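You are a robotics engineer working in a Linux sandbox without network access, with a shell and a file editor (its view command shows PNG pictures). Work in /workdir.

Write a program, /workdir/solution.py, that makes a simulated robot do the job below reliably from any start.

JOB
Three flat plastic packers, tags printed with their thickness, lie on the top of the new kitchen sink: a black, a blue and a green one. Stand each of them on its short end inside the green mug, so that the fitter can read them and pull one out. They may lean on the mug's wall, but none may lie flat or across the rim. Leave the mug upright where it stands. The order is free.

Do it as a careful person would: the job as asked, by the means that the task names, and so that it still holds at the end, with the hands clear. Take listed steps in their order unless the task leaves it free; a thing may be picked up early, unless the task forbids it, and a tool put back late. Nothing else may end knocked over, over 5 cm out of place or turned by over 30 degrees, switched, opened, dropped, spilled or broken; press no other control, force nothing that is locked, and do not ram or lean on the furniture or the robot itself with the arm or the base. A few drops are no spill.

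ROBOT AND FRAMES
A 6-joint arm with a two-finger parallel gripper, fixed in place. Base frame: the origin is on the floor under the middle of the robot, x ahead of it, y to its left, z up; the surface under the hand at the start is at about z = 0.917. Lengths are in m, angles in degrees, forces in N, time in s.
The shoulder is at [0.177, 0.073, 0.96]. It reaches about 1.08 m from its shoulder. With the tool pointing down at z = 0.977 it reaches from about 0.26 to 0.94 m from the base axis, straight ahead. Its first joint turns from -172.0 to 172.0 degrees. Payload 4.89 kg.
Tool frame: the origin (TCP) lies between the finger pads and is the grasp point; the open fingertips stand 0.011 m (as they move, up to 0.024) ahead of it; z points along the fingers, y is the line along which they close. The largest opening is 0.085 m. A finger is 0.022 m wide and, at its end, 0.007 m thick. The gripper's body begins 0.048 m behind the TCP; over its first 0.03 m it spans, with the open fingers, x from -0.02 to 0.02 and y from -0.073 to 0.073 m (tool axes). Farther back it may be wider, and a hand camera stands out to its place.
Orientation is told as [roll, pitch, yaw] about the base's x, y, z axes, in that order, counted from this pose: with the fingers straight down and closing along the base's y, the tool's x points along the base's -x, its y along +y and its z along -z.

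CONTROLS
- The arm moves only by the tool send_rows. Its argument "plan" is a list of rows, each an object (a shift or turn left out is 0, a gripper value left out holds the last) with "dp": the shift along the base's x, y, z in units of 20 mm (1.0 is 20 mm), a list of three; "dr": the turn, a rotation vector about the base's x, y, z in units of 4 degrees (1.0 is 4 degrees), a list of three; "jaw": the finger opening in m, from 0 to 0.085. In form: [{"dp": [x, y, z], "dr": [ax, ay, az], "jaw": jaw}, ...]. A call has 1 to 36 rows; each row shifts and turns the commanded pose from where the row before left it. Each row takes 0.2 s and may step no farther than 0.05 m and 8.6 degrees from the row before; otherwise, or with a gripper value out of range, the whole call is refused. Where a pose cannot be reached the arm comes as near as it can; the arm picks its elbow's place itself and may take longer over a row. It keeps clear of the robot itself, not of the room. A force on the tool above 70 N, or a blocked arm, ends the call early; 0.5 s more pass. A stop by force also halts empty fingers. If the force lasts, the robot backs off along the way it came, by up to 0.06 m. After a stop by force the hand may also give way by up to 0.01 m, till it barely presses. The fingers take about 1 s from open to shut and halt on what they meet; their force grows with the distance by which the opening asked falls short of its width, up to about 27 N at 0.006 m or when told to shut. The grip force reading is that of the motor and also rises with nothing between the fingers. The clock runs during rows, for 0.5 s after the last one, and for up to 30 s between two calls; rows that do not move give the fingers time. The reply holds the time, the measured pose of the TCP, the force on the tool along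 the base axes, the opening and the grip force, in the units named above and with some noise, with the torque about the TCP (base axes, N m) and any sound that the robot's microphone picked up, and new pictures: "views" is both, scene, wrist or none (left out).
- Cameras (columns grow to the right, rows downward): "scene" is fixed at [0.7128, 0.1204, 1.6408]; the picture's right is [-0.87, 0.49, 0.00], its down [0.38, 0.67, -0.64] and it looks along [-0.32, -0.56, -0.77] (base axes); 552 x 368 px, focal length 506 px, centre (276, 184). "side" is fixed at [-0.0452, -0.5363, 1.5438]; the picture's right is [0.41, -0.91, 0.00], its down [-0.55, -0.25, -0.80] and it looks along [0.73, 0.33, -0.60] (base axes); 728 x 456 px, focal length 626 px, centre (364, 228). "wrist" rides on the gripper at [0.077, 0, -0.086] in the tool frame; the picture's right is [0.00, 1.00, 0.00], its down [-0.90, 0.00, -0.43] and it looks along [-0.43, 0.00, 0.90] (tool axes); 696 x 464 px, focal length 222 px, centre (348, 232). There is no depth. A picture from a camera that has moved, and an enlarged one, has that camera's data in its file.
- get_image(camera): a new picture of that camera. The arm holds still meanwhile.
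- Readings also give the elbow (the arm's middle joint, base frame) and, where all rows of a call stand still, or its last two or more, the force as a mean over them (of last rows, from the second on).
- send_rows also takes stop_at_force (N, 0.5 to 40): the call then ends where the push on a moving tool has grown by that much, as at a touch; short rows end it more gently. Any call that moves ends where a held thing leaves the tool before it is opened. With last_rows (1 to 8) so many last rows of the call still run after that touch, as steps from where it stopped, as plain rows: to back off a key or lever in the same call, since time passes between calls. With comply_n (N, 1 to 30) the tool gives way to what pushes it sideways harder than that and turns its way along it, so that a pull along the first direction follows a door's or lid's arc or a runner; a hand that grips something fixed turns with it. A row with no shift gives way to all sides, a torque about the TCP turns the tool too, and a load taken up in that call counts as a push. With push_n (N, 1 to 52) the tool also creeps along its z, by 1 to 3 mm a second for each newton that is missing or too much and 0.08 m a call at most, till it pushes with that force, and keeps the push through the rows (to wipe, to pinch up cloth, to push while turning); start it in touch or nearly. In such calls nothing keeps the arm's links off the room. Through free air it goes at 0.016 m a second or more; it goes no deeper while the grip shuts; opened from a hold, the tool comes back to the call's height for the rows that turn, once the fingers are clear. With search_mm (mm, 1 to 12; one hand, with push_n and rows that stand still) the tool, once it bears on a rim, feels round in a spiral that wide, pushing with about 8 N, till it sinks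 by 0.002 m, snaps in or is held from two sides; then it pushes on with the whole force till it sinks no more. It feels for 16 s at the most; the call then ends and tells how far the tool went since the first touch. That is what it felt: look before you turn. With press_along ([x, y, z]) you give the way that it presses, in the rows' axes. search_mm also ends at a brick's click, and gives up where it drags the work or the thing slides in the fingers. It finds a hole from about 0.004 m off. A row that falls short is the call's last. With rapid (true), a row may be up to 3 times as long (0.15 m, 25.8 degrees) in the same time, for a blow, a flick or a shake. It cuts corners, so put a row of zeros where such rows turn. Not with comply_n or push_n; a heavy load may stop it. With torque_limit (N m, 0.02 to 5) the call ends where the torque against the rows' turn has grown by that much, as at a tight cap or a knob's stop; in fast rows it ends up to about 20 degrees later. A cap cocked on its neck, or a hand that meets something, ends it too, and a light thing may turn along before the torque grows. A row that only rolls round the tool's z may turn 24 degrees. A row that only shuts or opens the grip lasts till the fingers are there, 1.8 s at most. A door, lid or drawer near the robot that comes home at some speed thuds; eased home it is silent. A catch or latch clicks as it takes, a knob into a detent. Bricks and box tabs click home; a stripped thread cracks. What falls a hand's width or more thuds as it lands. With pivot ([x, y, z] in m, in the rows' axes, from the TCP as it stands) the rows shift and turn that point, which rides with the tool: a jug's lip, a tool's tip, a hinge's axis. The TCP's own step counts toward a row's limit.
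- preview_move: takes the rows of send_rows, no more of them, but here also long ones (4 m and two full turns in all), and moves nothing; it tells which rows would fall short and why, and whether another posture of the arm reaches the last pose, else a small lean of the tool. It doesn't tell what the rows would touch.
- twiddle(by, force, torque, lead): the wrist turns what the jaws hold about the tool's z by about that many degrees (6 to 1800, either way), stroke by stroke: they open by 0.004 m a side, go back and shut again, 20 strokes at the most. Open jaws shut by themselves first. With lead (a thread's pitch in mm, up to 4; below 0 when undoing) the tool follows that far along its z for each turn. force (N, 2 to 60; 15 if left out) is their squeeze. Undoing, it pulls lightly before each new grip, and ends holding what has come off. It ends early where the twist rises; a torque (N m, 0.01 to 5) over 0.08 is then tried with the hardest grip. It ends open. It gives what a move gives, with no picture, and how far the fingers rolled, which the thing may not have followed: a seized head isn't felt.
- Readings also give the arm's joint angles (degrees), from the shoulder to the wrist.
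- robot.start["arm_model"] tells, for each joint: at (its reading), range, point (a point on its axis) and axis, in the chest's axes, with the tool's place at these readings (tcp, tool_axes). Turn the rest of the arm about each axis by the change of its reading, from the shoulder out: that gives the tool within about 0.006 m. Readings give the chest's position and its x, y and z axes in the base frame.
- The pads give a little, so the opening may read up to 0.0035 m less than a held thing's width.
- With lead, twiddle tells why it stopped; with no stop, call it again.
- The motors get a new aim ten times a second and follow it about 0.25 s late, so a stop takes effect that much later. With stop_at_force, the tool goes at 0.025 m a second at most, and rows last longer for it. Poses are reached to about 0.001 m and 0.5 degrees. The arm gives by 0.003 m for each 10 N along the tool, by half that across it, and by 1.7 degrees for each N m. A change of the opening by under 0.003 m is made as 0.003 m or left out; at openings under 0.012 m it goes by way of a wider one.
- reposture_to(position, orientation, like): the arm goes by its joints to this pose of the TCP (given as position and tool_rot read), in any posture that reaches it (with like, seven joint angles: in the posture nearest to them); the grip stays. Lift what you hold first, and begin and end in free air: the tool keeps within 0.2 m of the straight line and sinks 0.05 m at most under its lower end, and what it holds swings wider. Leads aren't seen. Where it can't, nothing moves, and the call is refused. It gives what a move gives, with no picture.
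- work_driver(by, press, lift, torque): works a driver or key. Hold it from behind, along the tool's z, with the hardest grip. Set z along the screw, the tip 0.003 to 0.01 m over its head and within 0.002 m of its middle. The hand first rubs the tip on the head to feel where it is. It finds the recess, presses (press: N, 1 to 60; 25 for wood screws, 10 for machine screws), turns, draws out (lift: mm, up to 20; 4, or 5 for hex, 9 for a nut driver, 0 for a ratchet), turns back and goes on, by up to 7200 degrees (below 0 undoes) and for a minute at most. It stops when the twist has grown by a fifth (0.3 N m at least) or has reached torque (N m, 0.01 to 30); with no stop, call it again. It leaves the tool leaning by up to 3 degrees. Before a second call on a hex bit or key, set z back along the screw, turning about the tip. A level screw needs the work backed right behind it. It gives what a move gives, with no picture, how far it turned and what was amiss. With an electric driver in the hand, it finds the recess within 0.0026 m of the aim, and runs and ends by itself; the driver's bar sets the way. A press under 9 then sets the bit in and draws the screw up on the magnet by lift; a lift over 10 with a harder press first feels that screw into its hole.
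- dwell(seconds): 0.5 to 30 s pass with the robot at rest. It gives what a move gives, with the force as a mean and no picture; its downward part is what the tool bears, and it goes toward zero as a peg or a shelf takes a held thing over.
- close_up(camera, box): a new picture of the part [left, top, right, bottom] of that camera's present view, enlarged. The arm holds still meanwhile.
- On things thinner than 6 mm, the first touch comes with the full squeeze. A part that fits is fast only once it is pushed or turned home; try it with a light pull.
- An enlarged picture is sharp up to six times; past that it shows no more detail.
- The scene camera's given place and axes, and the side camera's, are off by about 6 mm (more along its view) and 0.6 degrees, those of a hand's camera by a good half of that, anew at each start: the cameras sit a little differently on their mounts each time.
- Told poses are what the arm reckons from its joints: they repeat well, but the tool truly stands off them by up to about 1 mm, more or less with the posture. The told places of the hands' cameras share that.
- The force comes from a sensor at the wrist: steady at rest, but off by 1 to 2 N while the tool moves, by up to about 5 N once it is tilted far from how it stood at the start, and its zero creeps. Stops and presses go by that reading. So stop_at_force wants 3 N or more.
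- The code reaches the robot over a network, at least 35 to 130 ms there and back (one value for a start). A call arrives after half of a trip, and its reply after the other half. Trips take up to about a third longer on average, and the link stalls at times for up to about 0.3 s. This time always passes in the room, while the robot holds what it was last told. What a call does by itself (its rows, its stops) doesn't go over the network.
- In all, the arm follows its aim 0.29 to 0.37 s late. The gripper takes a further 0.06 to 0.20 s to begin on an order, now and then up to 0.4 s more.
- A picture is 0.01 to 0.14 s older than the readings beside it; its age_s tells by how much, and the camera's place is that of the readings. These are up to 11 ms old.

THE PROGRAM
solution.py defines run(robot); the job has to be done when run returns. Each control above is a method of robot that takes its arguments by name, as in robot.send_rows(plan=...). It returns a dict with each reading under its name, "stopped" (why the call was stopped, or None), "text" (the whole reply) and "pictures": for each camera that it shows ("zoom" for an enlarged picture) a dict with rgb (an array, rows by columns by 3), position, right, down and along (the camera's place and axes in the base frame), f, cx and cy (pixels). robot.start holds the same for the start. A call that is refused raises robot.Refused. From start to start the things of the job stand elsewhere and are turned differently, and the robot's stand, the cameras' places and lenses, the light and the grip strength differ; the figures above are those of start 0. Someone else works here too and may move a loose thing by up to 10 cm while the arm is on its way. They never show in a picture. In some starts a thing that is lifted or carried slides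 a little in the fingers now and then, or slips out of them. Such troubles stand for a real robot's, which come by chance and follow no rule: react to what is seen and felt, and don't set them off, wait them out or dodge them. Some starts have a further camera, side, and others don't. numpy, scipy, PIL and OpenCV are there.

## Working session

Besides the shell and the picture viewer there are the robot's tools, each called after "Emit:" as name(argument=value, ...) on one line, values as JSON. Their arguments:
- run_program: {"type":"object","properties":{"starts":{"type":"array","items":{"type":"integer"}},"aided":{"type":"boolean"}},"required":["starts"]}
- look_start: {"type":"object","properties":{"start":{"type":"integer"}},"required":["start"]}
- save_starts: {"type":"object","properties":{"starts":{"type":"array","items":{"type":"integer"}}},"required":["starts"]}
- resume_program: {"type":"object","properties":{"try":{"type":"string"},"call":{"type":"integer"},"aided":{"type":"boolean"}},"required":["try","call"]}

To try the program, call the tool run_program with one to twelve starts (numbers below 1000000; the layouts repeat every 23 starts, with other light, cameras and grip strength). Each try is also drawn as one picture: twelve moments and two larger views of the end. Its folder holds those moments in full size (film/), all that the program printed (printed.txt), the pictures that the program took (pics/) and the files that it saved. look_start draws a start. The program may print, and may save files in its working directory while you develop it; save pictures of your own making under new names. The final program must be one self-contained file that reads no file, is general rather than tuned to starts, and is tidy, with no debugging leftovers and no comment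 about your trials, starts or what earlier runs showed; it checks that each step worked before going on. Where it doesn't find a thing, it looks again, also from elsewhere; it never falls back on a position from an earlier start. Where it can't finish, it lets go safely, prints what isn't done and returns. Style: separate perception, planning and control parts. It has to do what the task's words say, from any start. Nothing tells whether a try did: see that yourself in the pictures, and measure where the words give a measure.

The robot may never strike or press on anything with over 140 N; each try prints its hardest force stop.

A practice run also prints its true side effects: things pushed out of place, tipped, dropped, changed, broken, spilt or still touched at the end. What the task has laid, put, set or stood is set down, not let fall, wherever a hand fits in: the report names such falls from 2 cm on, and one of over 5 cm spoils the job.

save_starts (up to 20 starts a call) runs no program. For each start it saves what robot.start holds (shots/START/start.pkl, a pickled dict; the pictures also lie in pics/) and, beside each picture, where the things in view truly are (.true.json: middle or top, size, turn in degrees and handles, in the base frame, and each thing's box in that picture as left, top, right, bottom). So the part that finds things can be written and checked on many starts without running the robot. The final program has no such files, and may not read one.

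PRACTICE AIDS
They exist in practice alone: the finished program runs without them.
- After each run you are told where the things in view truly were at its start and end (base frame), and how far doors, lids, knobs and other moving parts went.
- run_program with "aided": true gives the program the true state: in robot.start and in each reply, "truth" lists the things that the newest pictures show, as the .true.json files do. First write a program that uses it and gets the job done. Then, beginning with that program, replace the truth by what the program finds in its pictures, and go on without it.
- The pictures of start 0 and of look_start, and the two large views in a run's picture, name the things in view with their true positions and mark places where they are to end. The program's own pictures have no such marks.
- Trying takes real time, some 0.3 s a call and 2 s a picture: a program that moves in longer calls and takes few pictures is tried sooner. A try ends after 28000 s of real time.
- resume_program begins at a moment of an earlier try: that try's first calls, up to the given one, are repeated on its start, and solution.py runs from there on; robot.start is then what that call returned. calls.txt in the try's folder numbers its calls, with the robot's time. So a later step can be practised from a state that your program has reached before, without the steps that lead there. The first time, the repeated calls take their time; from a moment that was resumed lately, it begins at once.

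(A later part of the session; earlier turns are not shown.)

```bash
cd /workdir && sed -n 1,420p src/b_see.py
```

```text
# =============================================================================
# Perception
# =============================================================================

# The gripper's right half in the wrist picture, in focal lengths from the centre.
GRIPPER_ON_PACKER = np.array([[0.00, 0.68], [0.14, 0.68], [0.12, 0.47], [0.09, 0.27], [0.09, 0.10],
                              [0.20, 0.10], [0.31, 0.31], [0.52, 0.34], [1.50, 1.06]])
GRIPPER_OPEN = np.array([[0.00, 0.68], [0.38, 0.68], [0.43, 0.61], [0.31, 0.31], [0.31, 0.13],
                         [0.43, 0.13], [0.63, 0.38], [0.97, 0.47], [1.58, 1.06]])

# How far the wrist camera may sit from its told place (shift, then turn in radians).
MOUNT_SPREAD = np.array([0.003, 0.003, 0.004, 0.007, 0.007, 0.007])


@dataclass(frozen=True)
class Camera:
    position: np.ndarray
    axes: np.ndarray        # right, down, along
    focal: float
    centre: np.ndarray

    @classmethod
    def of(cls, picture):
        axes = unit(np.array([picture["right"], picture["down"], picture["along"]], float)).T
        centre = np.array([picture["cx"], picture["cy"]]) - 0.5
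        return cls(np.array(picture["position"], float), axes, picture["f"], centre)

    def corrected(self, mount):
        return replace(self, position=self.position + self.axes @ mount[:3],
                       axes=self.axes @ Rotation.from_rotvec(mount[3:]).as_matrix())

    def in_frame(self, position, axes):
        return replace(self, position=(self.position - position) @ axes, axes=axes.T @ self.axes)

    def project(self, points):
        local = (points - self.position) @ self.axes
        return self.centre + self.focal * local[..., :2] / np.maximum(local[..., 2:], 1e-3)


class View:
    """A picture with its camera. With an opening, the gripper's part of it is left out."""

    def __init__(self, picture, camera, opening=None):
        self.camera = camera
        self.rgb = cv2.GaussianBlur(np.asarray(picture["rgb"], np.float32), (0, 0), 0.7)
        self.clear = np.zeros(self.rgb.shape[:2], np.float32)
        self.clear[2:-2, 2:-2] = 1.0
        if opening is not None:
            part = (opening - WIDTH) / (FULL_OPENING - WIDTH)
            half = GRIPPER_ON_PACKER + part * (GRIPPER_OPEN - GRIPPER_ON_PACKER)
            polygon = camera.centre + camera.focal * np.vstack([half[::-1] * [-1, 1], half])
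            cv2.fillPoly(self.clear, [np.round(polygon).astype(np.int32)], 0.0)

    def without(self, points):
        """The view with the hull of these points of the room left out."""
        view = copy.copy(self)
        if np.all((points - self.camera.position) @ self.camera.axes[:, 2] > 0.01):
            hull = cv2.convexHull(np.round(self.camera.project(points)).astype(np.int32))
            view.clear = cv2.fillConvexPoly(self.clear.copy(), hull, 0.0)
        return view

    @staticmethod
    def sample(image, pixels):
        grid = np.clip(pixels, -9, 9999).astype(np.float32).reshape(len(pixels), -1, 2)
        values = cv2.remap(image, grid, None, cv2.INTER_LINEAR)
        return values.reshape(pixels.shape[:-1] + image.shape[2:])

    def at(self, points):
        """The colours at points of the room, and whether each point is in clear view."""
        pixels = self.camera.project(points)
        return self.sample(self.rgb, pixels), self.sample(self.clear, pixels) > 0.99


def likeness(rgb, colour):
    """A measure of the colour that is about 1 higher on the plastic than on pale ground."""
    red, green, blue = np.moveaxis(rgb, -1, 0)
    if colour == "black":
        return -np.log(rgb.max(-1) + 8) - likeness(rgb, "green") - likeness(rgb, "blue")
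    own, rest, most = (green, blue, 1.0) if colour == "green" else (blue, green, 2.0)
    return np.clip((own - np.maximum(red, rest)) / (own + 12) / 0.28, 0, most)


def otherness(rgb, colour, shade):
    """How far colours are from all shades of a thing; linear where two colours blend."""
    if colour == "black":
        return np.maximum(rgb.max(-1) - shade.max(), 0)
    return np.linalg.norm(np.cross(rgb, unit(shade)), axis=-1)


# --- Rough search -----------------------------------------------------------

def level_grid(middle, radius, cell):
    steps = np.arange(-round(radius / cell), round(radius / cell) + 1) * cell
    x, y = np.meshgrid(steps, steps)
    return middle + np.stack([x, y, np.zeros_like(x)], axis=-1)


def peaks(score, spacing, least, count=5):
    """Rows and columns of the highest local maxima."""
    tops = np.argwhere((score == ndimage.maximum_filter(score, spacing)) & (score > least))
    return [tuple(top) for top in sorted(tops, key=lambda top: -score[tuple(top)])[:count]]


def bar_score(measure, clear):
    """How well a packer, laid along the rows of a map with 2 mm cells, stands out at each cell."""
    def zone(x, y, size):
        total, share = (np.roll(cv2.blur(layer, size), (-y, -x), (0, 1))
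                        for layer in (measure, clear))
        return np.where(share > 0.7, total / np.maximum(share, 0.7), np.nan)

    contrasts = [zone(x, side * 4, (15, 5)) - zone(x, side * 11, (15, 3))
                 for x in (-16, 0, 16) for side in (-1, 1)]
    contrasts += 2 * [zone(end * 22, 0, (5, 11)) - zone(end * 29, 0, (3, 11)) for end in (-1, 1)]
    contrasts = np.clip(contrasts, -1, 1.1)
    return np.nansum(contrasts, 0) / (np.isfinite(contrasts).sum(0) + 2)


def packer_candidates(view, colour, middle, radius):
    """Rough places for a packer within `radius` of `middle`, the best first."""
    grid = level_grid(middle, radius + LENGTH * 0.7, 0.002)
    rgb, clear = view.at(grid + THICKNESS[colour] / 2 * UP)
    layers = np.dstack([likeness(rgb, colour) * clear, clear]).astype(np.float32)
    size, azimuths, scores = grid.shape[:2], np.arange(0, 180, 7.5), []
    for azimuth in azimuths:
        turn = cv2.getRotationMatrix2D((size[0] // 2, size[1] // 2), azimuth, 1.0)
        score = bar_score(*cv2.split(cv2.warpAffine(layers, turn, size)))
        scores.append(cv2.warpAffine(score, turn, size, flags=cv2.WARP_INVERSE_MAP | cv2.INTER_LINEAR))
    best = np.max(scores, 0) * (level_distance(grid, middle) < radius)
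    return [Packer(colour, grid[top], azimuths[np.argmax([score[top] for score in scores])])
            for top in peaks(best, 21, 0.3)]


def mug_candidates(view, middle, radius):
    """Rough places for the mug: green all over the near wall, and none around that."""
    grid = level_grid(middle, radius, 0.005)
    toward = view.camera.position - grid
    facing = np.degrees(np.arctan2(toward[..., 1], toward[..., 0]))

    def greenness(spots):
        points = np.stack([grid + reach * heading(facing + turn) + height * UP
                           for turn, reach, height in spots], axis=2)
        rgb, clear = view.at(points)
        return (likeness(rgb, "green") * clear).sum(-1), clear.sum(-1)

    wall, on_wall = greenness([(turn, MUG_OUTER, height) for turn in (-55, -25, 0, 25, 55)
                               for height in (0.012, 0.035, 0.06, 0.085)])
    outside = MUG_OUTER + 0.011
    around, on_around = greenness(
        [(turn, outside, height) for turn in (-80, 80) for height in (0.02, 0.05, 0.08)]
        + [(turn, reach, height) for turn in (-35, 0, 35)
           for reach, height in ((outside, 0.0), (MUG_OUTER / 2, MUG_HEIGHT))])
    score = wall / (on_wall + 3) - 0.7 * around / (on_around + 1)
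    score *= level_distance(toward) > 0.45 * toward[..., 2]
    return [Mug(grid[top]) for top in peaks(score, 11, 0.4)]


# --- Fitting outlines -------------------------------------------------------

@dataclass
class Outline:
    """Points in view on a thing's silhouette, in its own frame, and the edges found for them.

    Parts 0 and 1 are the two long sides. Parts 2 and 3 are a packer's ends, the
    forward one first, or the mug's lip and base.
    """
    points: np.ndarray
    parts: np.ndarray
    pixels: np.ndarray
    normals: np.ndarray
    found: np.ndarray
    support: np.ndarray = None      # for each part, how many edges agree with the fitted thing

    def misfit(self, camera, thing, stretch=0.0):
        """Pixels by which the thing would stand out beyond each found edge."""
        model = camera.project(thing.centre + (1 + stretch) * self.points @ thing.axes.T)
        return ((model - self.pixels) * self.normals).sum(1)[self.found]

    def confirms(self, share, least):
        """Whether enough of the outline agrees to fix the thing's place."""
        return (self.support.sum() >= max(least, share * len(self.points))
                and self.support[:2].max() >= 6 and self.support[2:].max() >= 4)


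def mug_silhouette(eye):
    facing = azimuth_of(eye)
    span = np.degrees(np.arccos(min(1.0, MUG_OUTER / level_distance(eye))))
    for part, side in enumerate((-1, 1)):
        for height in np.linspace(0.012, MUG_HEIGHT - 0.006, 12):
            radius = MUG_BASE + MUG_FLARE * height
            yield (part, radius * heading(facing + side * span) + height * UP, UP,
                   radius * heading(facing) + height * UP)
    for part, radius, height in ((2, MUG_LIP, MUG_HEIGHT), (3, MUG_BASE, MUG_CHAMFER)):
        for turn in facing + span * np.linspace(-0.75, 0.75, 14):
            yield (part, radius * heading(turn) + height * UP, heading(turn + 90),
                   MUG_OUTER * heading(turn) + MUG_HEIGHT / 2 * UP)


def packer_silhouette(eye, thickness):
    sides = ((90, WIDTH, LENGTH, 16), (270, WIDTH, LENGTH, 16), (0, LENGTH, WIDTH, 8),
             (180, LENGTH, WIDTH, 8))
    for part, (azimuth, across, along, count) in enumerate(sides):
        outward, tangent = heading(azimuth), heading(azimuth + 90)
        level = (0.0 if eye @ outward > across / 2 else thickness) * UP
        for step in np.linspace(0.004 - along / 2, along / 2 - 0.004, count):
            yield part, outward * across / 2 + tangent * step + level, tangent, level


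def trace(view, thing, reach):
    """Look for the thing's edges within `reach` pixels of where they are expected."""
    eye = (view.camera.position - thing.centre) @ thing.axes
    rows = (mug_silhouette(eye) if isinstance(thing, Mug)
            else packer_silhouette(eye, THICKNESS[thing.colour]))
    parts, points, tangents, inside = map(np.array, zip(*rows))
    here, ahead, inner = (view.camera.project(thing.centre + local @ thing.axes.T)
                          for local in (points, points + 0.001 * tangents, inside))
    normals = unit((ahead - here)[:, ::-1] * [1, -1] + 1e-9)
    normals *= np.sign(((here - inner) * normals).sum(1, keepdims=True))

    step, width = 0.5, 8
    offsets = np.arange(-round(reach / step) - width // 2, round(reach / step) + width // 2 + 1) * step
    pixels = here[:, None] + offsets[:, None] * normals[:, None]
    clear = view.sample(view.clear, pixels) > 0.99
    seen = clear[:, np.abs(offsets) <= 3].all(1)
    shade = np.median(view.sample(view.rgb, here + (inner - here) / 4)[seen | ~seen.any()], 0) + 1
    profile = otherness(view.sample(view.rgb, pixels), thing.colour, shade)

    low, high = profile[:, :-width], profile[:, width:]
    rise = (high - low) / (low + 0.1 * shade.max() + 6) * clear[:, width:]
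    first = rise.argmax(1)
    for _ in range(2):
        window = np.take_along_axis(profile, first[:, None] + np.arange(width + 1), 1)
        slopes = np.maximum(np.diff(window), 0) ** 2
        middle = first + (slopes * (np.arange(width) + 0.5)).sum(1) / (slopes.sum(1) + 1e-6)
        first = np.clip(np.round(middle - width / 2).astype(int), 0, low.shape[1] - 1)
    edges = here + (offsets[0] + middle * step)[:, None] * normals
    return Outline(points[seen], parts[seen], edges[seen], normals[seen], rise.max(1)[seen] > 0.3)


def fit(view, guess, slack):
    """Adjust a guess, good to `slack` metres, to the edges in view. Gives it with its outline."""
    spread = np.array({Packer: [0.01, 0.01, 10.0, 0.02], Mug: [0.01, 0.01, 0.003],
                       Hold: [0.01, 0.002, 0.0007, 10.0, 0.003]}[type(guess)])

    def misfit(change):
        *shift, stretch = change * spread
        return outline.misfit(view.camera, guess.changed(*shift), stretch)

    thing, change = guess, np.zeros(len(spread))
    reach = view.camera.focal * slack / np.linalg.norm(guess.centre - view.camera.position)
    for pixels, loss in ((max(reach, 3.0), "soft_l1"), (max(reach / 2, 3.0), "cauchy"), (2.0, "cauchy")):
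        outline = trace(view, thing, pixels)
        change = least_squares(lambda c: np.append(misfit(c), c), change, loss=loss,
                               f_scale=0.7, max_nfev=20).x
        thing = guess.changed(*(change * spread)[:-1])
    outline.support = np.bincount(outline.parts[outline.found][np.abs(misfit(change)) < 1.5], minlength=4)
    return thing, outline


def search(view, name, middle, radius):
    """The mug or a packer anywhere within `radius` of `middle`, with its outline, or None."""
    guesses = (mug_candidates(view, middle, radius) if name == MUG
               else packer_candidates(view, name, middle, radius))
    fits = [fit(view, guess, 0.008) for guess in guesses]
    fits = [(thing, outline) for thing, outline in fits
            if outline.confirms(0.72, 28) and (name == MUG or outline.support[:2].min() >= 6)]
    return max(fits, key=lambda pair: pair[1].support.sum(), default=None)


def hull_of(thing, margin):
    """Points whose hull holds a packer, or the mug's body with whatever stands in it."""
    if isinstance(thing, Mug):
        ring = (MUG_OUTER + margin) * heading(np.arange(0.0, 360.0, 20.0))
        return thing.centre + np.vstack([ring, ring + (MUG_FLOOR + LENGTH) * UP])
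    signs = np.array([[x, y, z] for x in (-1, 1) for y in (-1, 1) for z in (0, 1)])
    half = [LENGTH / 2 + margin, WIDTH / 2 + margin, THICKNESS[thing.colour]]
    return thing.centre + (signs * half) @ thing.axes.T


def carve_handle(view, mug):
    """The mug with only those handle azimuths that agree with the view."""
    bow = np.stack([mug.centre + reach * heading(mug.handle + turn) + height * UP
                    for turn in (-5, -2, 2, 5) for reach in (0.066, 0.072)
                    for height in (0.048, 0.058)], axis=1)
    rgb, clear = view.without(hull_of(mug, 0.002)).at(bow)
    green = clear & (likeness(rgb, "green") > 0.3)
    possible = (green | ~clear).any(1)
    shown = mug.handle[green.sum(1) >= 6]
    if len(shown):
        possible &= np.abs(wrap(mug.handle[:, None] - shown)).min(1) < 15
    return replace(mug, handle=mug.handle[possible]) if possible.any() else Mug(mug.centre)


def measure_hold(view, hold):
    """How the packer lies in the fingers now, or None. The view's camera is in the tool frame."""
    for pivot in (0, -6, 6, -12, 12, -18, -24, -31, -38, -46, -54):
        for slide in (0.0, 0.007, 0.014):
            found, outline = fit(view, hold.changed(slide, 0.0, 0.0, pivot), 0.004)
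            if outline.confirms(0.65, 20) and outline.support[2] >= 6 and outline.support[3] >= 3:
                return found
    return None


def shows_in_mug(view, mug, colour):
    """Whether a strip of that colour reaches up to the rim inside the mug."""
    facing = azimuth_of(view.camera.position - mug.centre)
    band = np.array([[mug.centre + (MUG_INNER - 0.003) * heading(facing + 180 + turn) + height * UP
                      for height in np.linspace(0.072, 0.090, 5)] for turn in np.arange(-75, 76, 5)])
    rgb, clear = view.at(band)
    strips = ndimage.uniform_filter1d(rgb.mean(1), 5, axis=0)
    palest = strips[strips.min(1).argmax()]
    return clear.mean() > 0.9 and likeness(strips, colour).max() - likeness(palest, colour) > 0.5


# --- The things' places over time -------------------------------------------

class Scene:
    """The things on the worktop as last seen, and the true mount of the wrist camera."""

    def __init__(self, start):
        self.wrist = Camera.of(start["pictures"]["wrist"]).in_frame(*read_frame(start))
        self.mount = np.zeros(6)
        self.worktop = WORKTOP
        self.middle = at_height(start["position"], WORKTOP)
        self.things = {}
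        self.sightings = {}
        self.calibrated = False

    @property
    def mug(self):
        return self.things.get(MUG)

    def packers(self, but=None):
        return [thing for name, thing in self.things.items() if name not in (MUG, but)]

    def centre_on_packers(self):
        if self.packers():
            self.middle = np.mean([packer.centre for packer in self.packers()], 0)

    def view(self, picture, opening):
        return View(picture, Camera.of(picture).corrected(self.mount), opening)

    def hand_view(self, picture, opening):
        return View(picture, self.wrist.corrected(self.mount), opening)

    def glance(self, picture, names):
        """Rough places of the named things in a fixed camera's picture."""
        view = View(picture, Camera.of(picture))
        found = {name: search(view, name, self.middle, 0.55) for name in names}
        return {name: pair[0] for name, pair in found.items() if pair is not None}

    def observe(self, view, names):
        """Follow the named things in a wrist view. Gives the names of those that it shows."""
        shown = []
        for name in sorted(names, key=lambda name: name != MUG):
            beside = view if name == MUG or self.mug is None else view.without(hull_of(self.mug, 0.003))
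            if self.follow(beside, name):
                shown.append(name)
        if MUG in shown and self.calibrated:
            self.narrow_handle(view)
        return shown

    def narrow_handle(self, view):
        for packer in self.packers():
            view = view.without(hull_of(packer, 0.006))
        self.things[MUG] = carve_handle(view, self.mug)

    def follow(self, view, name):
        known = self.things.get(name)
        if known is not None:
            slack = 0.005 if self.calibrated else 0.016
            thing, outline = fit(view, known, slack)
            if outline.confirms(0.6, 20) and not thing.differs(known, 1.5 * slack, 12):
                self.things[name] = thing
                self.sightings.setdefault(name, []).append((view, outline))
                return True
            if len(outline.points) > 40 and outline.support.sum() < 20:
                self.forget(name)
        found = search(view, name, self.middle, 0.4)
        if found is not None:
            self.things[name], self.sightings[name] = found[0], [(view, found[1])]
        return found is not None

    def forget(self, name):
        self.things.pop(name, None)
        self.sightings.pop(name, None)

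    def calibrate(self):
        """Find the camera's mount from what was seen from several sides. Tells whether it could."""
        names = list(self.sightings)
        if sum(len(self.sightings[name]) - 1 for name in names) < 3:
            return False

        def unpack(x):
            things = {}
            for name, change in zip(names, x[8:].reshape(-1, 3) * [0.01, 0.01, 10.0]):
                thing = self.things[name].changed(*change[:2 if name == MUG else 3])
                things[name] = replace(thing, centre=thing.centre + 0.0005 * x[6] * UP)
            return x[:6] * MOUNT_SPREAD, 0.3 * x[7], things

        def residuals(x):
            mount, blur, things = unpack(x)
            misfits = np.concatenate([outline.misfit(view.camera.corrected(mount), things[name]) + blur
                                      for name in names for view, outline in self.sightings[name]])
            return np.append(misfits / (1 + (misfits / 0.7) ** 2) ** 0.25, x)

        self.mount, _, things = unpack(least_squares(residuals, np.zeros(8 + 3 * len(names))).x)
        self.things.update(things)
        self.worktop = things[names[0]].centre[2]
        self.calibrated = True
        for view, _ in self.sightings.get(MUG, []):
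            view.camera = view.camera.corrected(self.mount)
            self.narrow_handle(view)
        return True
```

```bash
cd /workdir && cat src/c_plan.py
```

```text
# =============================================================================
# Planning
# =============================================================================

GRASP_TILT = 35.0       # of the hand at the pick; the packer then lies 55 degrees off the fingers
GRASP_VARIANTS = ([(GRASP_TILT, skew) for skew in (0, 4, -4, 7, -7)]      # tilt and skew
                  + [(GRASP_TILT - 10, 0), (GRASP_TILT + 10, 0)])
APPROACH_OPENING = 0.038
RELEASE_OPENING = 0.034
DRAG_OPENING = 0.012
HOVER = 0.035           # of the fingertips over the worktop before a pick
CARRY = 0.025           # of a carried packer over the worktop
ENTRY = 0.020           # of a packer's foot over the mug's rim
LEAST_GAP = 0.003
JOINT_MARGIN = 1.5

# Balls (x, y, z, radius) in the tool frame that cover fingers, gripper, camera and wrist.
HAND_BALLS = np.array(
    [[0, side * y, z, radius] for side in (-1, 1) for y, z, radius in
     [(0.025, 0.010, 0.013), (0.032, -0.015, 0.018), (0.045, -0.045, 0.024)]]
    + [[0, 0, -0.075, 0.040], [0, 0, -0.115, 0.045], [0, 0, -0.165, 0.048],
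       [-0.050, 0, -0.105, 0.030], [0.085, 0, -0.100, 0.030]])
FINGER_BALLS = [0, 3]
WRIST_BEHIND_TCP, LINK_RADIUS = 0.242, 0.065


class ArmModel:
    """Forward and inverse kinematics from the joint axes that the robot tells."""

    def __init__(self, start):
        model = start["arm_model"]
        chest, origin = np.array(start["chest axes"]).T, np.array(start["chest position"])
        self.limits = np.array(model["range"], float)
        self.moving = self.limits[:, 1] > self.limits[:, 0]
        self.limits = self.limits[self.moving]
        self.rest = np.array(model["at"], float)[self.moving]
        self.points = np.array(model["point"])[self.moving] @ chest.T + origin
        self.axes = unit(np.array(model["axis"])[self.moving] @ chest.T)
        self.cross = np.array([np.cross(np.eye(3), axis) for axis in self.axes])
        self.tcp, self.tool = read_frame(start)

    def joints_of(self, reply):
        return np.array(reply["joint angles"], float)[self.moving]

    def forward(self, joints):
        """The tool's position and axes, and each joint's point and axis."""
        turn, shift, points, axes = np.eye(3), np.zeros(3), [], []
        for point, axis, cross, angle in zip(self.points, self.axes, self.cross,
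                                             np.radians(joints - self.rest)):
            points.append(turn @ point + shift)
            axes.append(turn @ axis)
            turn = turn @ (np.eye(3) + np.sin(angle) * cross + (1 - np.cos(angle)) * cross @ cross)
            shift = points[-1] - turn @ point
        return turn @ self.tcp + shift, turn @ self.tool, np.array(points), np.array(axes)

    def inverse(self, pose, joints):
        """Joints near the given ones that reach the pose within their limits, or None."""
        wanted = pose.axes
        for _ in range(12):
            position, tool, points, axes = self.forward(joints)
            error = np.append(pose.position - position, np.cross(tool.T, wanted.T).sum(0) / 2)
            if np.abs(error).max() < 5e-4:
                inside = np.minimum(joints - self.limits[:, 0], self.limits[:, 1] - joints)
                regular = 20 < joints[2] and 25 < joints[4] < 155
                return joints if regular and inside.min() > JOINT_MARGIN else None
            jacobian = np.vstack([np.cross(axes, position - points).T, axes.T])
            step = np.degrees(np.linalg.lstsq(jacobian, error, rcond=None)[0])
            joints = joints + step / max(1.0, np.abs(step).max() / 20)
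        return None

    def balls(self, joints):
        """Centres and radii of balls that cover the hand and the arm beyond the elbow."""
        position, tool, points, _ = self.forward(joints)
        chain = [points[2], points[3], points[4], position - WRIST_BEHIND_TCP * tool[:, 2]]
        links = np.vstack([np.linspace(a, b, count + 1)[1:]
                           for a, b, count in zip(chain, chain[1:], (6, 2, 2))])
        return (np.vstack([position + HAND_BALLS[:, :3] @ tool.T, links]),
                np.append(HAND_BALLS[:, 3], np.full(len(links), LINK_RADIUS)))


def corner_distance(a, b):
    """Signed distance from the region where both a and b are negative."""
    return np.hypot(np.maximum(a, 0), np.maximum(b, 0)) + np.minimum(np.maximum(a, b), 0)


@dataclass
class Room:
    """What the arm has to keep clear of. The wall stands somewhere beyond `depth`."""
    worktop: float
    depth: float
    mug: Mug = None

    def gap_to_mug(self, centres, radii):
        if self.mug is None:
            return np.inf
        above = centres[:, 2] - self.worktop - MUG_HEIGHT
        body = corner_distance(level_distance(centres, self.mug.centre) - MUG_OUTER,
                               above - (LENGTH + MUG_FLOOR - MUG_HEIGHT))
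        bows = self.mug.centre + (MUG_OUTER + MUG_HANDLE) / 2 * heading(self.mug.handle)
        aside = level_distance(centres[:, None], bows).min(1) - (MUG_HANDLE - MUG_OUTER) / 2
        handle = corner_distance(aside, above + 0.005)
        return (np.minimum(body, handle) - radii).min()

    def gap_to_furniture(self, centres, radii):
        out = level_distance(centres)
        cabinet = corner_distance(CABINET_RANGE - out, self.worktop + HEADROOM - centres[:, 2])
        worktop = centres[:, 2] - self.worktop
        worktop[FINGER_BALLS] = np.inf
        return (np.minimum(np.minimum(cabinet, worktop), self.depth - out) - radii).min()


def glide(start, goal, pivot=np.zeros(3), step=0.025, turn=6.5):
    """Evenly spaced poses after `start` up to `goal`; the tool point `pivot` goes straight."""
    first, last = start.to_base(pivot), goal.to_base(pivot)
    swing = np.array([goal.azimuth - start.azimuth, goal.tilt - start.tilt])
    count = int(np.ceil(max(np.linalg.norm(last - first) / step, np.linalg.norm(swing) / turn, 1)))
    return [Pose.placing(pivot, first + (last - first) * part,
                         start.azimuth + swing[0] * part, start.tilt + swing[1] * part)
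            for part in np.arange(1, count + 1) / count]


def through(start, *stops):
    path = []
    for stop in stops:
        leg = glide(path[-1] if path else start, stop)
        if not path or len(leg) > 1 or np.linalg.norm(stop.position - path[-1].position) > 1e-4:
            path += leg
    return path


def windings(azimuth, near):
    """The two unwrapped values of an azimuth that lie nearest to another."""
    short = wrap(azimuth - near)
    return near + short, near + short - np.copysign(360.0, short)


@dataclass
class Route:
    path: list
    joints: np.ndarray      # at the end
    gap: float              # least clearance on the way

    @property
    def cost(self):
        return len(self.path) / 40 + 40 * max(0.0, 0.025 - self.gap)


@dataclass
class Grasp:
    pose: Pose              # with the open fingertips on the worktop
    route: Route            # to the hover above it
    room: float             # beside the fingertips
    cost: float


@dataclass
class Drag:
    route: Route            # to the hover above the first pose
    poses: list             # with the fingertips on the packer's face


@dataclass
class Slot:
    """Where a packer's back stands in the mug, on the line from its axis to the far wall."""
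    foot: float
    lean: float


SLOTS = [Slot(0.012, 7), Slot(0.000, 10), Slot(-0.012, 14)]


class Planner:
    def __init__(self, model, room):
        self.model, self.room = model, room

    def check(self, path, joints, hold=None, into_mug=False):
        """The path as a route, or None if it is out of reach or comes too near something."""
        gaps = [self.gap(joints, hold, into_mug)]
        for pose in path:
            joints = self.model.inverse(pose, joints)
            if joints is None:
                return None
            gaps.append(self.gap(joints, hold, into_mug))
            if gaps[-1] < min(LEAST_GAP, gaps[-2] - 0.001):
                return None
        leaving = int(np.argmax(np.diff(gaps + [-1.0]) < 0))
        return Route(path, joints, min(gaps[leaving:])) if gaps[-1] > LEAST_GAP else None

    def gap(self, joints, hold, into_mug):
        centres, radii = self.model.balls(joints)
        gap = self.room.gap_to_furniture(centres, radii)
        if into_mug:
            return gap
        if hold is not None:
            position, tool = self.model.forward(joints)[:2]
            centres = np.vstack([centres, position + hold.rim() @ tool.T])
            radii = np.append(radii, np.zeros(len(centres) - len(radii)))
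        return min(gap, self.room.gap_to_mug(centres, radii))

    def best(self, paths, joints, hold=None):
        """The cheapest of the paths that can be taken; they are tried until one is ample."""
        routes = []
        for path in paths:
            route = self.check(path, joints, hold)
            if route is not None:
                routes.append(route)
                if route.gap > (0.012 if hold is None else 0.006):
                    break
        return min(routes, key=lambda route: route.cost, default=None)

    def travel(self, start, joints, goal):
        """A route for the empty hand: straight, else over the mug, else by way of the robot."""
        heights = [self.room.worktop + 0.07, self.room.worktop + 0.145]
        if self.room.mug is None:
            heights.reverse()

        def moved(pose, height, reach=np.inf):
            scale = min(1.0, reach / level_distance(pose.position))
            return replace(pose, position=at_height(pose.position * scale, height))

        def paths(end):
            z0, z1 = start.position[2], end.position[2]
            if min(z0, z1) >= heights[0] or (abs(end.azimuth - start.azimuth) < 15 and
                                             level_distance(start.position, end.position) < 0.03):
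                yield through(start, end)
            for height in heights:
                yield through(start, moved(start, max(z0, height)), moved(end, max(z1, height)), end)
            for reach in (0.55, 0.45):
                for height in heights:
                    h0, h1 = max(z0, height), max(z1, height)
                    yield through(start, moved(start, h0), moved(start, h0, reach),
                                  moved(end, h1, reach), moved(end, h1), end)

        for azimuth in windings(goal.azimuth, start.azimuth):
            end = replace(goal, azimuth=azimuth)
            if self.wrist_allows(start, joints, end):
                route = self.best(paths(end), joints)
                if route is not None:
                    return route
        return None

    def wrist_allows(self, start, joints, end):
        """A quick test that the last joint does not clearly run out of turn."""
        sweep = wrap(azimuth_of(end.position) - azimuth_of(start.position))
        return abs(joints[-1] + sweep - (end.azimuth - start.azimuth)) < 215

    def look(self, start, joints, target, sides, tilt, height, ahead=0.03):
        """A route to a view of `target` from the first of the camera sides that works.

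        Sides count from the robot's side. The tool stays `ahead` short of the target.
        """
        for side in sides:
            azimuth = azimuth_of(target) + 180 + side
            for back in (0.0, 0.04, 0.08, 0.12, 0.18):
                spot = target - ahead * heading(azimuth) - back * heading(azimuth_of(target))
                goal = Pose(at_height(spot, self.room.worktop + height), azimuth, tilt)
                route = self.travel(start, joints, goal)
                if route is not None:
                    return route
        return None

    def grasp(self, start, joints, packer, others, middle, ends):
        """The best way to pinch the packer with its free end toward one of `ends`, or None."""
        found = []
        for toward in ends:
            for tilt, skew in GRASP_VARIANTS:
                pose = grasp_pose(packer, toward, tilt, skew)
                route = self.travel(start, joints, pose.shifted(HOVER * UP))
                if route is None:
                    continue
                pose = replace(pose, azimuth=route.path[-1].azimuth)
                descent = self.check(glide(route.path[-1], pose, step=0.012), route.joints)
                if descent is None:
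                    continue
                room = finger_room(pose, others)
                cost = route.cost + descent.cost + abs(skew) / 5 + abs(tilt - GRASP_TILT) / 8
                cost += 600 * max(0.0, 0.006 - room) + 10 * level_distance(pose.position, middle)
                found.append(Grasp(pose, route, room, cost))
                break
        return min(found, key=lambda grasp: grasp.cost, default=None)

    def drag(self, start, joints, packer, others, middle):
        """A way to slide the packer under the fingertips to a more open place, or None."""
        goal = open_place(packer, others, self.room.mug, middle)
        tip = fingertip_edge(DRAG_OPENING) * [0, 0, 1] + THICKNESS[packer.colour] * UP
        inward = np.sign((middle - packer.centre) @ packer.axes[:, 0])
        for along in inward * np.array([0.0, 0.02, 0.035]):
            for side in sorted((0, 90, 180, 270), key=lambda side: abs(
                    wrap(packer.azimuth + side - start.azimuth))):
                first, last = (Pose.placing(tip, place.centre + along * place.axes[:, 0],
                                            place.azimuth + side, 0.0) for place in (packer, goal))
                route = self.travel(start, joints, first.shifted(HOVER * UP))
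                if route is not None:
                    poses = [first] + glide(first, last, step=0.005, turn=3.0)
                    if self.check(poses, route.joints) is not None:
                        return Drag(route, poses)
        return None

    def carry(self, start, joints, hold, middle, facing):
        """A route that keeps the packer low, hangs it foot down over `middle`, and leads on to the mug."""
        mug, top = self.room.mug, self.room.worktop
        away = unit(at_height(middle - mug.centre, 0))
        nearest = max(level_distance(middle, mug.centre), 0.14)

        def low(pose):
            return pose.shifted(max(0.0, top + CARRY - pose.to_base(hold.rim())[:, 2].min()) * UP)

        def paths(azimuth):
            for back in (0.0, 0.04, 0.08):
                spot = at_height(mug.centre + (nearest + back) * away, top + CARRY)
                begun = start.azimuth + np.clip(azimuth - start.azimuth, -35, 35)
                over = Pose.placing(hold.centre, spot, begun, min(start.tilt, 0.0))
                turned = Pose.placing(hold.centre, spot, azimuth, over.tilt)
                hung = Pose.placing(hold.centre, spot, azimuth, -hold.angle)
                for rise in (0.0, 0.04, 0.09):
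                    path = [start]
                    for stop in (start, over, turned):
                        path += glide(path[-1], low(stop).shifted(rise * UP), hold.centre)
                    path += glide(path[-1], low(hung), hold.centre)
                    yield [low(pose) for pose in path[1:]]

        for side in (0, -20, 20, -40, 40):
            for azimuth in windings(facing + side, start.azimuth):
                if self.wrist_allows(start, joints, Pose(mug.centre, azimuth, 0.0)):
                    route = self.best(paths(azimuth), joints, hold)
                    if route is not None and self.bring(route.path[-1], route.joints, hold, facing):
                        return route
        return None

    def bring(self, start, joints, hold, facing):
        """A route for the hanging packer to a place just over the mug from where it can be lowered."""
        mug = self.room.mug
        for side in (0, -12, 12, -25, 25, -40, 40):
            azimuth = windings(facing + side, start.azimuth)[0]
            goal = entry_pose(hold, mug, azimuth)
            foot = at_height(start.to_base(hold.foot), goal.to_base(hold.foot)[2])
            risen = Pose.placing(hold.foot, foot, start.azimuth, goal.tilt)
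            route = self.best([through(start, risen, goal)], joints, hold)
            lowering = insertion(hold, mug, azimuth, SLOTS[0], np.linspace(0.1, 0.0, 5))
            if route is not None and self.check(lowering, route.joints, into_mug=True):
                return route
        return None

    def put_down(self, start, joints, hold, middle):
        """A route that brings the packer back over `middle`, as nearly flat as the hand allows."""
        spot = at_height(middle, self.room.worktop + CARRY + LENGTH / 2)
        back = Pose.placing(hold.centre, spot, start.azimuth, start.tilt)
        level = replace(back, position=at_height(back.position, max(back.position[2], start.position[2])))
        paths = []
        for side in (0, 45, -45, 90, -90):
            flat = Pose.placing(hold.centre, spot, start.azimuth + side, min(90 - hold.angle, 45.0))
            path = through(start, level, back)
            paths.append(path + glide(path[-1], flat, hold.centre))
        return self.best(paths, joints, hold)


def expected_hold(packer, pose):
    """The hold that a pinch at this pose gives, once the packer has squared up to the pads."""
    return Hold(packer.colour, (packer.centre - pose.position) @ pose.axes * [1, 0, 1], 90 - pose.tilt)


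def grasp_pose(packer, toward, tilt, skew=0.0):
    """The open fingertips astride one end of a packer whose free end lies `toward`."""
    spot = packer.centre - (LENGTH / 2 - GRASP_INSET) * heading(toward)
    return Pose.placing(fingertip_edge(APPROACH_OPENING), spot, toward + skew, tilt)


def finger_room(pose, others):
    """Least distance between other packers and the spots where the fingertips come down."""
    edge = pose.to_base(fingertip_edge(APPROACH_OPENING))
    spots = np.array([edge + along * heading(pose.azimuth) + side * across * heading(pose.azimuth + 90)
                      for along in (-0.004, 0.008) for side in (-1, 1)
                      for across in (WIDTH / 2, APPROACH_OPENING / 2 + FINGER_THICKNESS)])
    return min((other.gap_to(spots).min() for other in others), default=1.0)


def open_place(packer, others, mug, middle):
    """A place near the packer's that is toward `middle`, clear of other things, and crosswise."""
    def cost(place):
        points = hull_of(place, 0.0)
        points = np.linspace(points[[0, 2]], points[[4, 6]], 6).reshape(-1, 3)
        gap = min([other.gap_to(points).min() for other in others]
                  + [level_distance(points, mug.centre).min() - MUG_HANDLE])
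        radial = abs(wrap(place.azimuth - azimuth_of(place.centre), 180))
        return (level_distance(points, middle).max() + 3 * max(0.0, 0.015 - gap)
                + 0.002 * max(0.0, 20 - radial) + 0.0003 * abs(place.azimuth - packer.azimuth))

    inward = azimuth_of(middle - packer.centre)
    return min((packer.changed(*reach * heading(inward + aside)[:2], turn)
                for reach in (0.025, 0.04, 0.06) for aside in (-60, -30, 0, 30, 60)
                for turn in (-25, 0, 25)), key=cost)


def entry_pose(hold, mug, azimuth):
    """The packer hanging plumb over the mug's axis."""
    return Pose.placing(hold.foot, mug.centre + (MUG_HEIGHT + ENTRY) * UP, azimuth, -hold.angle)


def insertion(hold, mug, azimuth, slot, heights):
    """Poses with the packer's foot at the given heights over the mug's floor, on its way to a slot."""
    depth = MUG_HEIGHT - MUG_FLOOR
    poses = []
    for height in heights:
        beyond = slot.foot + np.clip(height, 0, depth) * np.tan(np.radians(slot.lean))
        lean = slot.lean * np.clip((depth + ENTRY - height) / 0.05, 0, 1)
        spot = mug.centre + (MUG_FLOOR + height) * UP - beyond * heading(azimuth)
        poses.append(Pose.placing(hold.foot, spot, azimuth, lean - hold.angle))
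    return poses
```

```bash
cd /workdir && cat src/d_ctl.py src/e_job.py
```

```text
# =============================================================================
# Control
# =============================================================================

ROW_SHIFT, ROW_TURN, MAX_ROWS = 0.020, 4.0, 36
TOUCH_FORCE, DRAG_FORCE = 4.0, 6.0
GRIP = WIDTH - 0.008        # the opening to ask for a firm pinch


class Hand:
    """Moves the tool and keeps the latest readings."""

    def __init__(self, robot):
        self.robot, self.reply = robot, robot.start
        self.model = ArmModel(robot.start)

    @property
    def pose(self):
        return Pose.read(self.reply)

    @property
    def joints(self):
        return self.model.joints_of(self.reply)

    @property
    def opening(self):
        return self.reply["gripper_width"]

    @property
    def holding(self):
        return abs(self.opening - WIDTH) < 0.004 and self.reply["grasp_force"] > 8

    def follow(self, path, opening=None, **options):
        """Go through the poses. Tells whether the last one was reached without a stop."""
        for first in range(0, len(path), MAX_ROWS - 1):
            leg = path[first:first + MAX_ROWS - 1]
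            self.reply = self.robot.send_rows(plan=self.rows(leg, opening), **options)
            if self.reply["stopped"] or not self.is_at(leg[-1]):
                return False
        return True

    def rows(self, path, opening):
        position, axes = read_frame(self.reply)
        rows = []
        for pose in path + path[-1:]:
            shift = pose.position - position
            turn = Rotation.from_matrix(pose.axes @ axes.T).as_rotvec(degrees=True)
            parts = int(np.ceil(max(np.linalg.norm(shift) / 0.048, np.linalg.norm(turn) / 8.4, 1)))
            rows += [{"dp": (shift / parts / ROW_SHIFT).tolist(), "dr": (turn / parts / ROW_TURN).tolist()}
                     for _ in range(parts)]
            position, axes = pose.position, pose.axes
        if opening is not None:
            rows[0]["jaw"] = opening
        return rows[:MAX_ROWS]

    def is_at(self, pose):
        position, axes = read_frame(self.reply)
        turn = Rotation.from_matrix(pose.axes @ axes.T).magnitude()
        return np.linalg.norm(pose.position - position) < 0.004 and turn < np.radians(2.5)

    def move(self, goal, step=0.015, **options):
        """A short straight move, by `step` in each row."""
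        start = self.pose
        goal = replace(goal, azimuth=start.azimuth + wrap(goal.azimuth - start.azimuth))
        return self.follow(glide(start, goal, step=step, turn=400 * step), **options)

    def feel(self, goal, step):
        """A slow straight move that ends at a touch. Tells whether there was one."""
        self.move(goal, step, stop_at_force=TOUCH_FORCE)
        return bool(self.reply["stopped"])

    def set_jaws(self, opening):
        self.reply = self.robot.send_rows(plan=[{"jaw": opening}])

    def rest(self):
        self.reply = self.robot.dwell(seconds=0.5)

    def picture(self, camera):
        return self.robot.get_image(camera=camera)["pictures"][camera]


# =============================================================================
# The job
# =============================================================================

ORDER = ("green", "blue", "black")
MAX_SETBACKS = 12
OVERVIEW = dict(tilt=-20, height=0.19, ahead=-0.10)
SIDE_VIEW = dict(tilt=10, height=0.14, ahead=0.03)
MUG_VIEW = dict(tilt=-50, height=0.19, ahead=-0.07)


class Setback(Exception):
    """A step did not work; the message tells how."""


class Job:
    def __init__(self, robot):
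        self.robot = robot
        self.hand = Hand(robot)
        self.scene = Scene(robot.start)
        self.placed = []
        self.hold = None
        self.facing = None      # the side of the mug from which it is filled
        self.blocked = []       # packers with the free-end azimuths at which a pick failed

    @property
    def wanted(self):
        """The names of the things that should be on the worktop."""
        busy = self.placed + ([self.hold.colour] if self.hold else [])
        return [MUG] + [colour for colour in ORDER if colour not in busy]

    @property
    def missing(self):
        return [name for name in self.wanted if name not in self.scene.sightings]

    @property
    def planner(self):
        scene = self.scene
        spots = [thing.centre for thing in scene.things.values()] + [scene.middle]
        return Planner(self.hand.model, Room(scene.worktop, level_distance(spots).max() + 0.06, scene.mug))

    @property
    def state(self):
        return self.hand.pose, self.hand.joints

    def take(self, route, opening=None):
        if route is None:
            raise Setback("there is no clear way for the arm")
        if not self.hand.follow(route.path, opening):
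            raise Setback(self.hand.reply["stopped"] or "the arm fell short")

    # --- Looking ------------------------------------------------------------

    def look(self, names=None):
        """Update the things from a new wrist picture. Gives the names of those that it shows."""
        return self.scene.observe(self.scene.view(self.hand.picture("wrist"), self.hand.opening),
                                  names or self.wanted)

    def look_from(self, target, sides, stance, names=None):
        route = self.planner.look(*self.state, target, sides, **stance)
        if route is None:
            return []
        self.take(route, FULL_OPENING)
        return self.look(names)

    def overview(self, names=None):
        """Look along the worktop, with the mug showing between the fingers."""
        scene, side = self.scene, 0.0
        if scene.mug is not None:
            side = np.clip(wrap(azimuth_of(scene.mug.centre - scene.middle) - azimuth_of(scene.middle)),
                           -45, 45)
        return self.look_from(scene.middle, [side, 0], OVERVIEW, names)

    def survey(self):
        """Find the things, and the wrist camera's mount from three views of them."""
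        scene, pictures = self.scene, self.robot.start["pictures"]
        for camera in ("scene", "side"):
            if camera in pictures:
                scene.things.update(scene.glance(pictures[camera], set(self.wanted) - set(scene.things)))
        scene.centre_on_packers()
        for _ in range(2):
            self.find_missing()
            scene.centre_on_packers()
            for side in sorted((-1, 1), key=lambda side: abs(wrap(
                    azimuth_of(scene.middle) + 180 + 75 * side - self.hand.pose.azimuth))):
                self.look_from(scene.middle, [75 * side, 55 * side], SIDE_VIEW)
            if scene.calibrate():
                return
        raise Setback("the things were not seen well enough")

    def find_missing(self):
        """Look from several places until nothing is missing."""
        scene = self.scene
        for side in (0, 60, -60, 120, -120):
            if not self.missing:
                return
            if side == 0:
                self.overview()
            else:
                self.look_from(scene.middle, [side], dict(SIDE_VIEW, height=0.18))
            if self.missing:
                for name, thing in scene.glance(self.hand.picture("scene"), self.missing).items():
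                    if name in self.missing:
                        self.look_from(thing.centre, [side, 0, 60, -60],
                                       MUG_VIEW if name == MUG else SIDE_VIEW)

    # --- Picking ------------------------------------------------------------

    def plan_grasp(self, packer):
        ends = [toward for toward in (packer.azimuth, packer.azimuth + 180)
                if not any(not packer.differs(tried, 0.008, 8) and abs(wrap(toward - end)) < 90
                           for tried, end in self.blocked)]
        grasp = self.planner.grasp(*self.state, packer, self.scene.packers(but=packer.colour),
                                   self.scene.middle, ends)
        return grasp if grasp is not None and grasp.room > 0.001 else None

    def choose(self, first):
        """The packer to take next and how; without a grasp it has to be slid aside first."""
        packers = sorted(self.scene.packers(), key=lambda p: (p.colour != first, ORDER.index(p.colour)))
        for packer in packers:
            grasp = self.plan_grasp(packer)
            if grasp is not None:
                return packer, grasp
        return packers[0], None

    def still_there(self, packer, shift, turn):
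        """Look at the packer again; gives its new place, or None if that is not the planned one."""
        if packer.colour not in self.look():
            self.scene.forget(packer.colour)
            return None
        now = self.scene.things[packer.colour]
        return None if now.differs(packer, shift, turn) else now

    def pick(self, packer, grasp):
        """Pinch the packer and lift it."""
        hand, scene = self.hand, self.scene
        self.take(grasp.route, APPROACH_OPENING)
        now = self.still_there(packer, 0.004, 3.0)
        if now is None:
            raise Setback("it is not where it was")
        pose = grasp.pose.shifted(now.centre - packer.centre)
        hand.move(pose.shifted((HOVER - 0.010) * UP))

        touched = hand.feel(pose.shifted(0.005 * UP), 0.003)
        if not touched:
            if self.still_there(now, 0.003, 3.0) is None:
                raise Setback("it is not where it was")
            touched = hand.feel(pose.shifted(-0.003 * UP), 0.001)
        hand.rest()
        height = hand.pose.to_base(fingertip_edge(APPROACH_OPENING))[2] - scene.worktop
        if touched and height > 0.002:
            self.blocked.append((now, pose.azimuth))
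            raise Setback("a fingertip came down on something")

        pose = pose.shifted(((height if touched else 0.0) + 0.0014) * UP)
        hand.move(pose)
        if not self.pinch():
            self.blocked.append((now, pose.azimuth))
            raise Setback("the fingers did not get a square hold")
        self.hold = expected_hold(now, hand.pose)
        scene.forget(packer.colour)
        hand.move(hand.pose.shifted(CARRY * UP), 0.008)
        self.check_hold()

    def pinch(self):
        """Shut the fingers; a packer that lay askew is let go again so that it settles square."""
        for _ in range(3):
            self.hand.set_jaws(GRIP)
            self.hand.rest()
            if self.hand.holding and abs(self.hand.opening - WIDTH) < 0.0005:
                return True
            self.hand.set_jaws(APPROACH_OPENING)
        return False

    def slide_aside(self, packer):
        """Press on a packer that can't be pinched where it lies, and slide it into the open."""
        hand, scene = self.hand, self.scene
        drag = self.planner.drag(*self.state, packer, scene.packers(but=packer.colour), scene.middle)
        if drag is None:
            raise Setback("the hand can't get at it")
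        self.take(drag.route, APPROACH_OPENING)
        if self.still_there(packer, 0.008, 10.0) is None:
            raise Setback("it is not where it was")
        hand.set_jaws(DRAG_OPENING)
        if hand.feel(drag.poses[0].shifted(-0.004 * UP), 0.002):
            rise = hand.pose.position[2] - drag.poses[0].position[2]
            hand.follow([pose.shifted(rise * UP) for pose in drag.poses[:1] * 4 + drag.poses],
                        push_n=DRAG_FORCE)
        hand.move(hand.pose.shifted(HOVER * UP), 0.008)
        scene.forget(packer.colour)

    # --- Placing ------------------------------------------------------------

    def check_hold(self, with_mug=False):
        """Make sure that the packer is still held, and measure how. Tells whether the mug was seen."""
        hand, scene = self.hand, self.scene
        if not hand.holding:
            raise Setback("it slipped out of the fingers")
        picture = hand.picture("wrist")
        self.hold = measure_hold(scene.hand_view(picture, hand.opening), self.hold) or self.hold
        if not with_mug:
            return False
        view = scene.view(picture, hand.opening).without(hand.pose.to_base(hull_of(self.hold, 0.003)))
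        mug = scene.mug
        seen = bool(scene.observe(view, [MUG]))
        scene.things.setdefault(MUG, mug)
        return seen

    def carry(self):
        """Bring the packer over the mug, hanging plumb, with both of them freshly measured."""
        hand, scene = self.hand, self.scene
        facing = azimuth_of(scene.mug.centre) + 180 if self.facing is None else self.facing
        self.take(self.planner.carry(*self.state, self.hold, scene.middle, facing))
        self.check_hold(with_mug=True)
        for _ in range(4):
            self.take(self.planner.bring(*self.state, self.hold, facing))
            if not self.check_hold(with_mug=True):
                raise Setback("the mug is not where it was")
            goal = entry_pose(self.hold, scene.mug, hand.pose.azimuth)
            if np.linalg.norm(goal.position - hand.pose.position) < 0.012:
                return
        raise Setback("it does not stay over the mug")

    def lower(self, slot):
        """Lower the packer into a slot until it touches. Gives the height of its foot over the floor."""
        hand, mug, azimuth = self.hand, self.scene.mug, self.hand.pose.azimuth
        top = MUG_HEIGHT - MUG_FLOOR + ENTRY
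        hand.move(insertion(self.hold, mug, azimuth, slot, [top])[0])
        for heights in (np.arange(top, 0.007, -0.004), np.arange(0.007, -0.008, -0.001)):
            if not hand.follow(insertion(self.hold, mug, azimuth, slot, heights), stop_at_force=TOUCH_FORCE):
                break
        return hand.pose.to_base(self.hold.foot)[2] - mug.centre[2] - MUG_FLOOR

    def stand(self):
        """Set the packer on the mug's floor, let it go and see that it stays."""
        hand, scene = self.hand, self.scene
        usual = SLOTS[len(self.placed)]
        for slot in (usual, Slot(usual.foot - 0.008, usual.lean), Slot(-0.018, 4), Slot(0.018, 2)):
            height = self.lower(slot)
            if height < 0.012 or not hand.holding:
                break
            back = np.arange(height, MUG_HEIGHT - MUG_FLOOR + ENTRY + 0.008, 0.008)
            hand.follow(insertion(self.hold, scene.mug, hand.pose.azimuth, slot, back))
            self.check_hold(with_mug=True)
        else:
            raise Setback("it does not go down into the mug")

        hold, azimuth = self.hold, hand.pose.azimuth
        hand.set_jaws(RELEASE_OPENING)
        self.hold, self.facing = None, azimuth
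        hand.rest()
        hand.move(hand.pose.shifted(-0.035 * hand.pose.axes[:, 2] + 0.01 * UP), 0.008)
        hand.move(entry_pose(hold, scene.mug, azimuth).shifted(0.02 * heading(azimuth) - 0.01 * UP),
                  opening=FULL_OPENING)
        if not self.seen_in_mug(hold.colour):
            raise Setback("it does not show in the mug")

    def seen_in_mug(self, colour):
        view = self.scene.view(self.hand.picture("wrist"), self.hand.opening)
        if self.scene.observe(view, [MUG]) and shows_in_mug(view, self.scene.mug, colour):
            self.placed.append(colour)
        return colour in self.placed

    def put_down(self):
        """Lay the held packer back on the worktop."""
        hand, hold = self.hand, self.hold
        route = self.planner.put_down(*self.state, hold, self.scene.middle)
        if route is not None:
            hand.follow(route.path)
        hand.feel(hand.pose.shifted(-0.15 * UP), 0.003)
        hand.set_jaws(APPROACH_OPENING)
        self.hold = None
        hand.move(hand.pose.shifted(HOVER * UP), 0.008)

    # --- The whole ----------------------------------------------------------

    def recover(self):
        """Get the hand empty and off the worktop after a setback."""
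        hand = self.hand
        hand.rest()
        if self.hold is not None and hand.holding:
            self.put_down()
        self.hold = None
        short = self.scene.worktop + HOVER - hand.pose.to_base(fingertip_edge(hand.opening))[2]
        if short > 0.003:
            hand.move(hand.pose.shifted(short * UP), 0.008)

    def account_for_missing(self):
        """Find what is missing on the worktop; a packer that is not there may have fallen into the mug."""
        self.find_missing()
        if self.scene.mug is None:
            raise Setback("the mug can't be found")
        if self.missing and not self.scene.packers():
            self.look_from(self.scene.mug.centre, [0, 30, -30], MUG_VIEW)
            for colour in self.missing:
                self.seen_in_mug(colour)

    def step(self, first):
        """Work on one packer."""
        packer, grasp = self.choose(first)
        self.current = packer.colour
        if grasp is None:
            self.slide_aside(packer)
        else:
            self.pick(packer, grasp)
            self.carry()
            self.stand()

    def do(self):
        self.current = None
        self.survey()
        for _ in range(len(ORDER) + MAX_SETBACKS):
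            try:
                self.account_for_missing()
                if self.scene.packers():
                    self.step(self.current)
                    continue
                self.overview([MUG, *ORDER])
                self.placed = [colour for colour in self.placed if colour not in self.scene.things]
                if not self.scene.packers():
                    return
            except Setback as setback:
                print(f"Setback with the {self.current} packer: {setback}")
                self.recover()


def run(robot):
    job = Job(robot)
    try:
        job.do()
    except (Setback, robot.Refused) as trouble:
        print(f"Stopped: {trouble}")
        job.recover()
    left = [colour for colour in ORDER if colour not in job.placed]
    print(f"Not standing in the mug: {', '.join(left)}" if left else "All three packers stand in the mug.")
```

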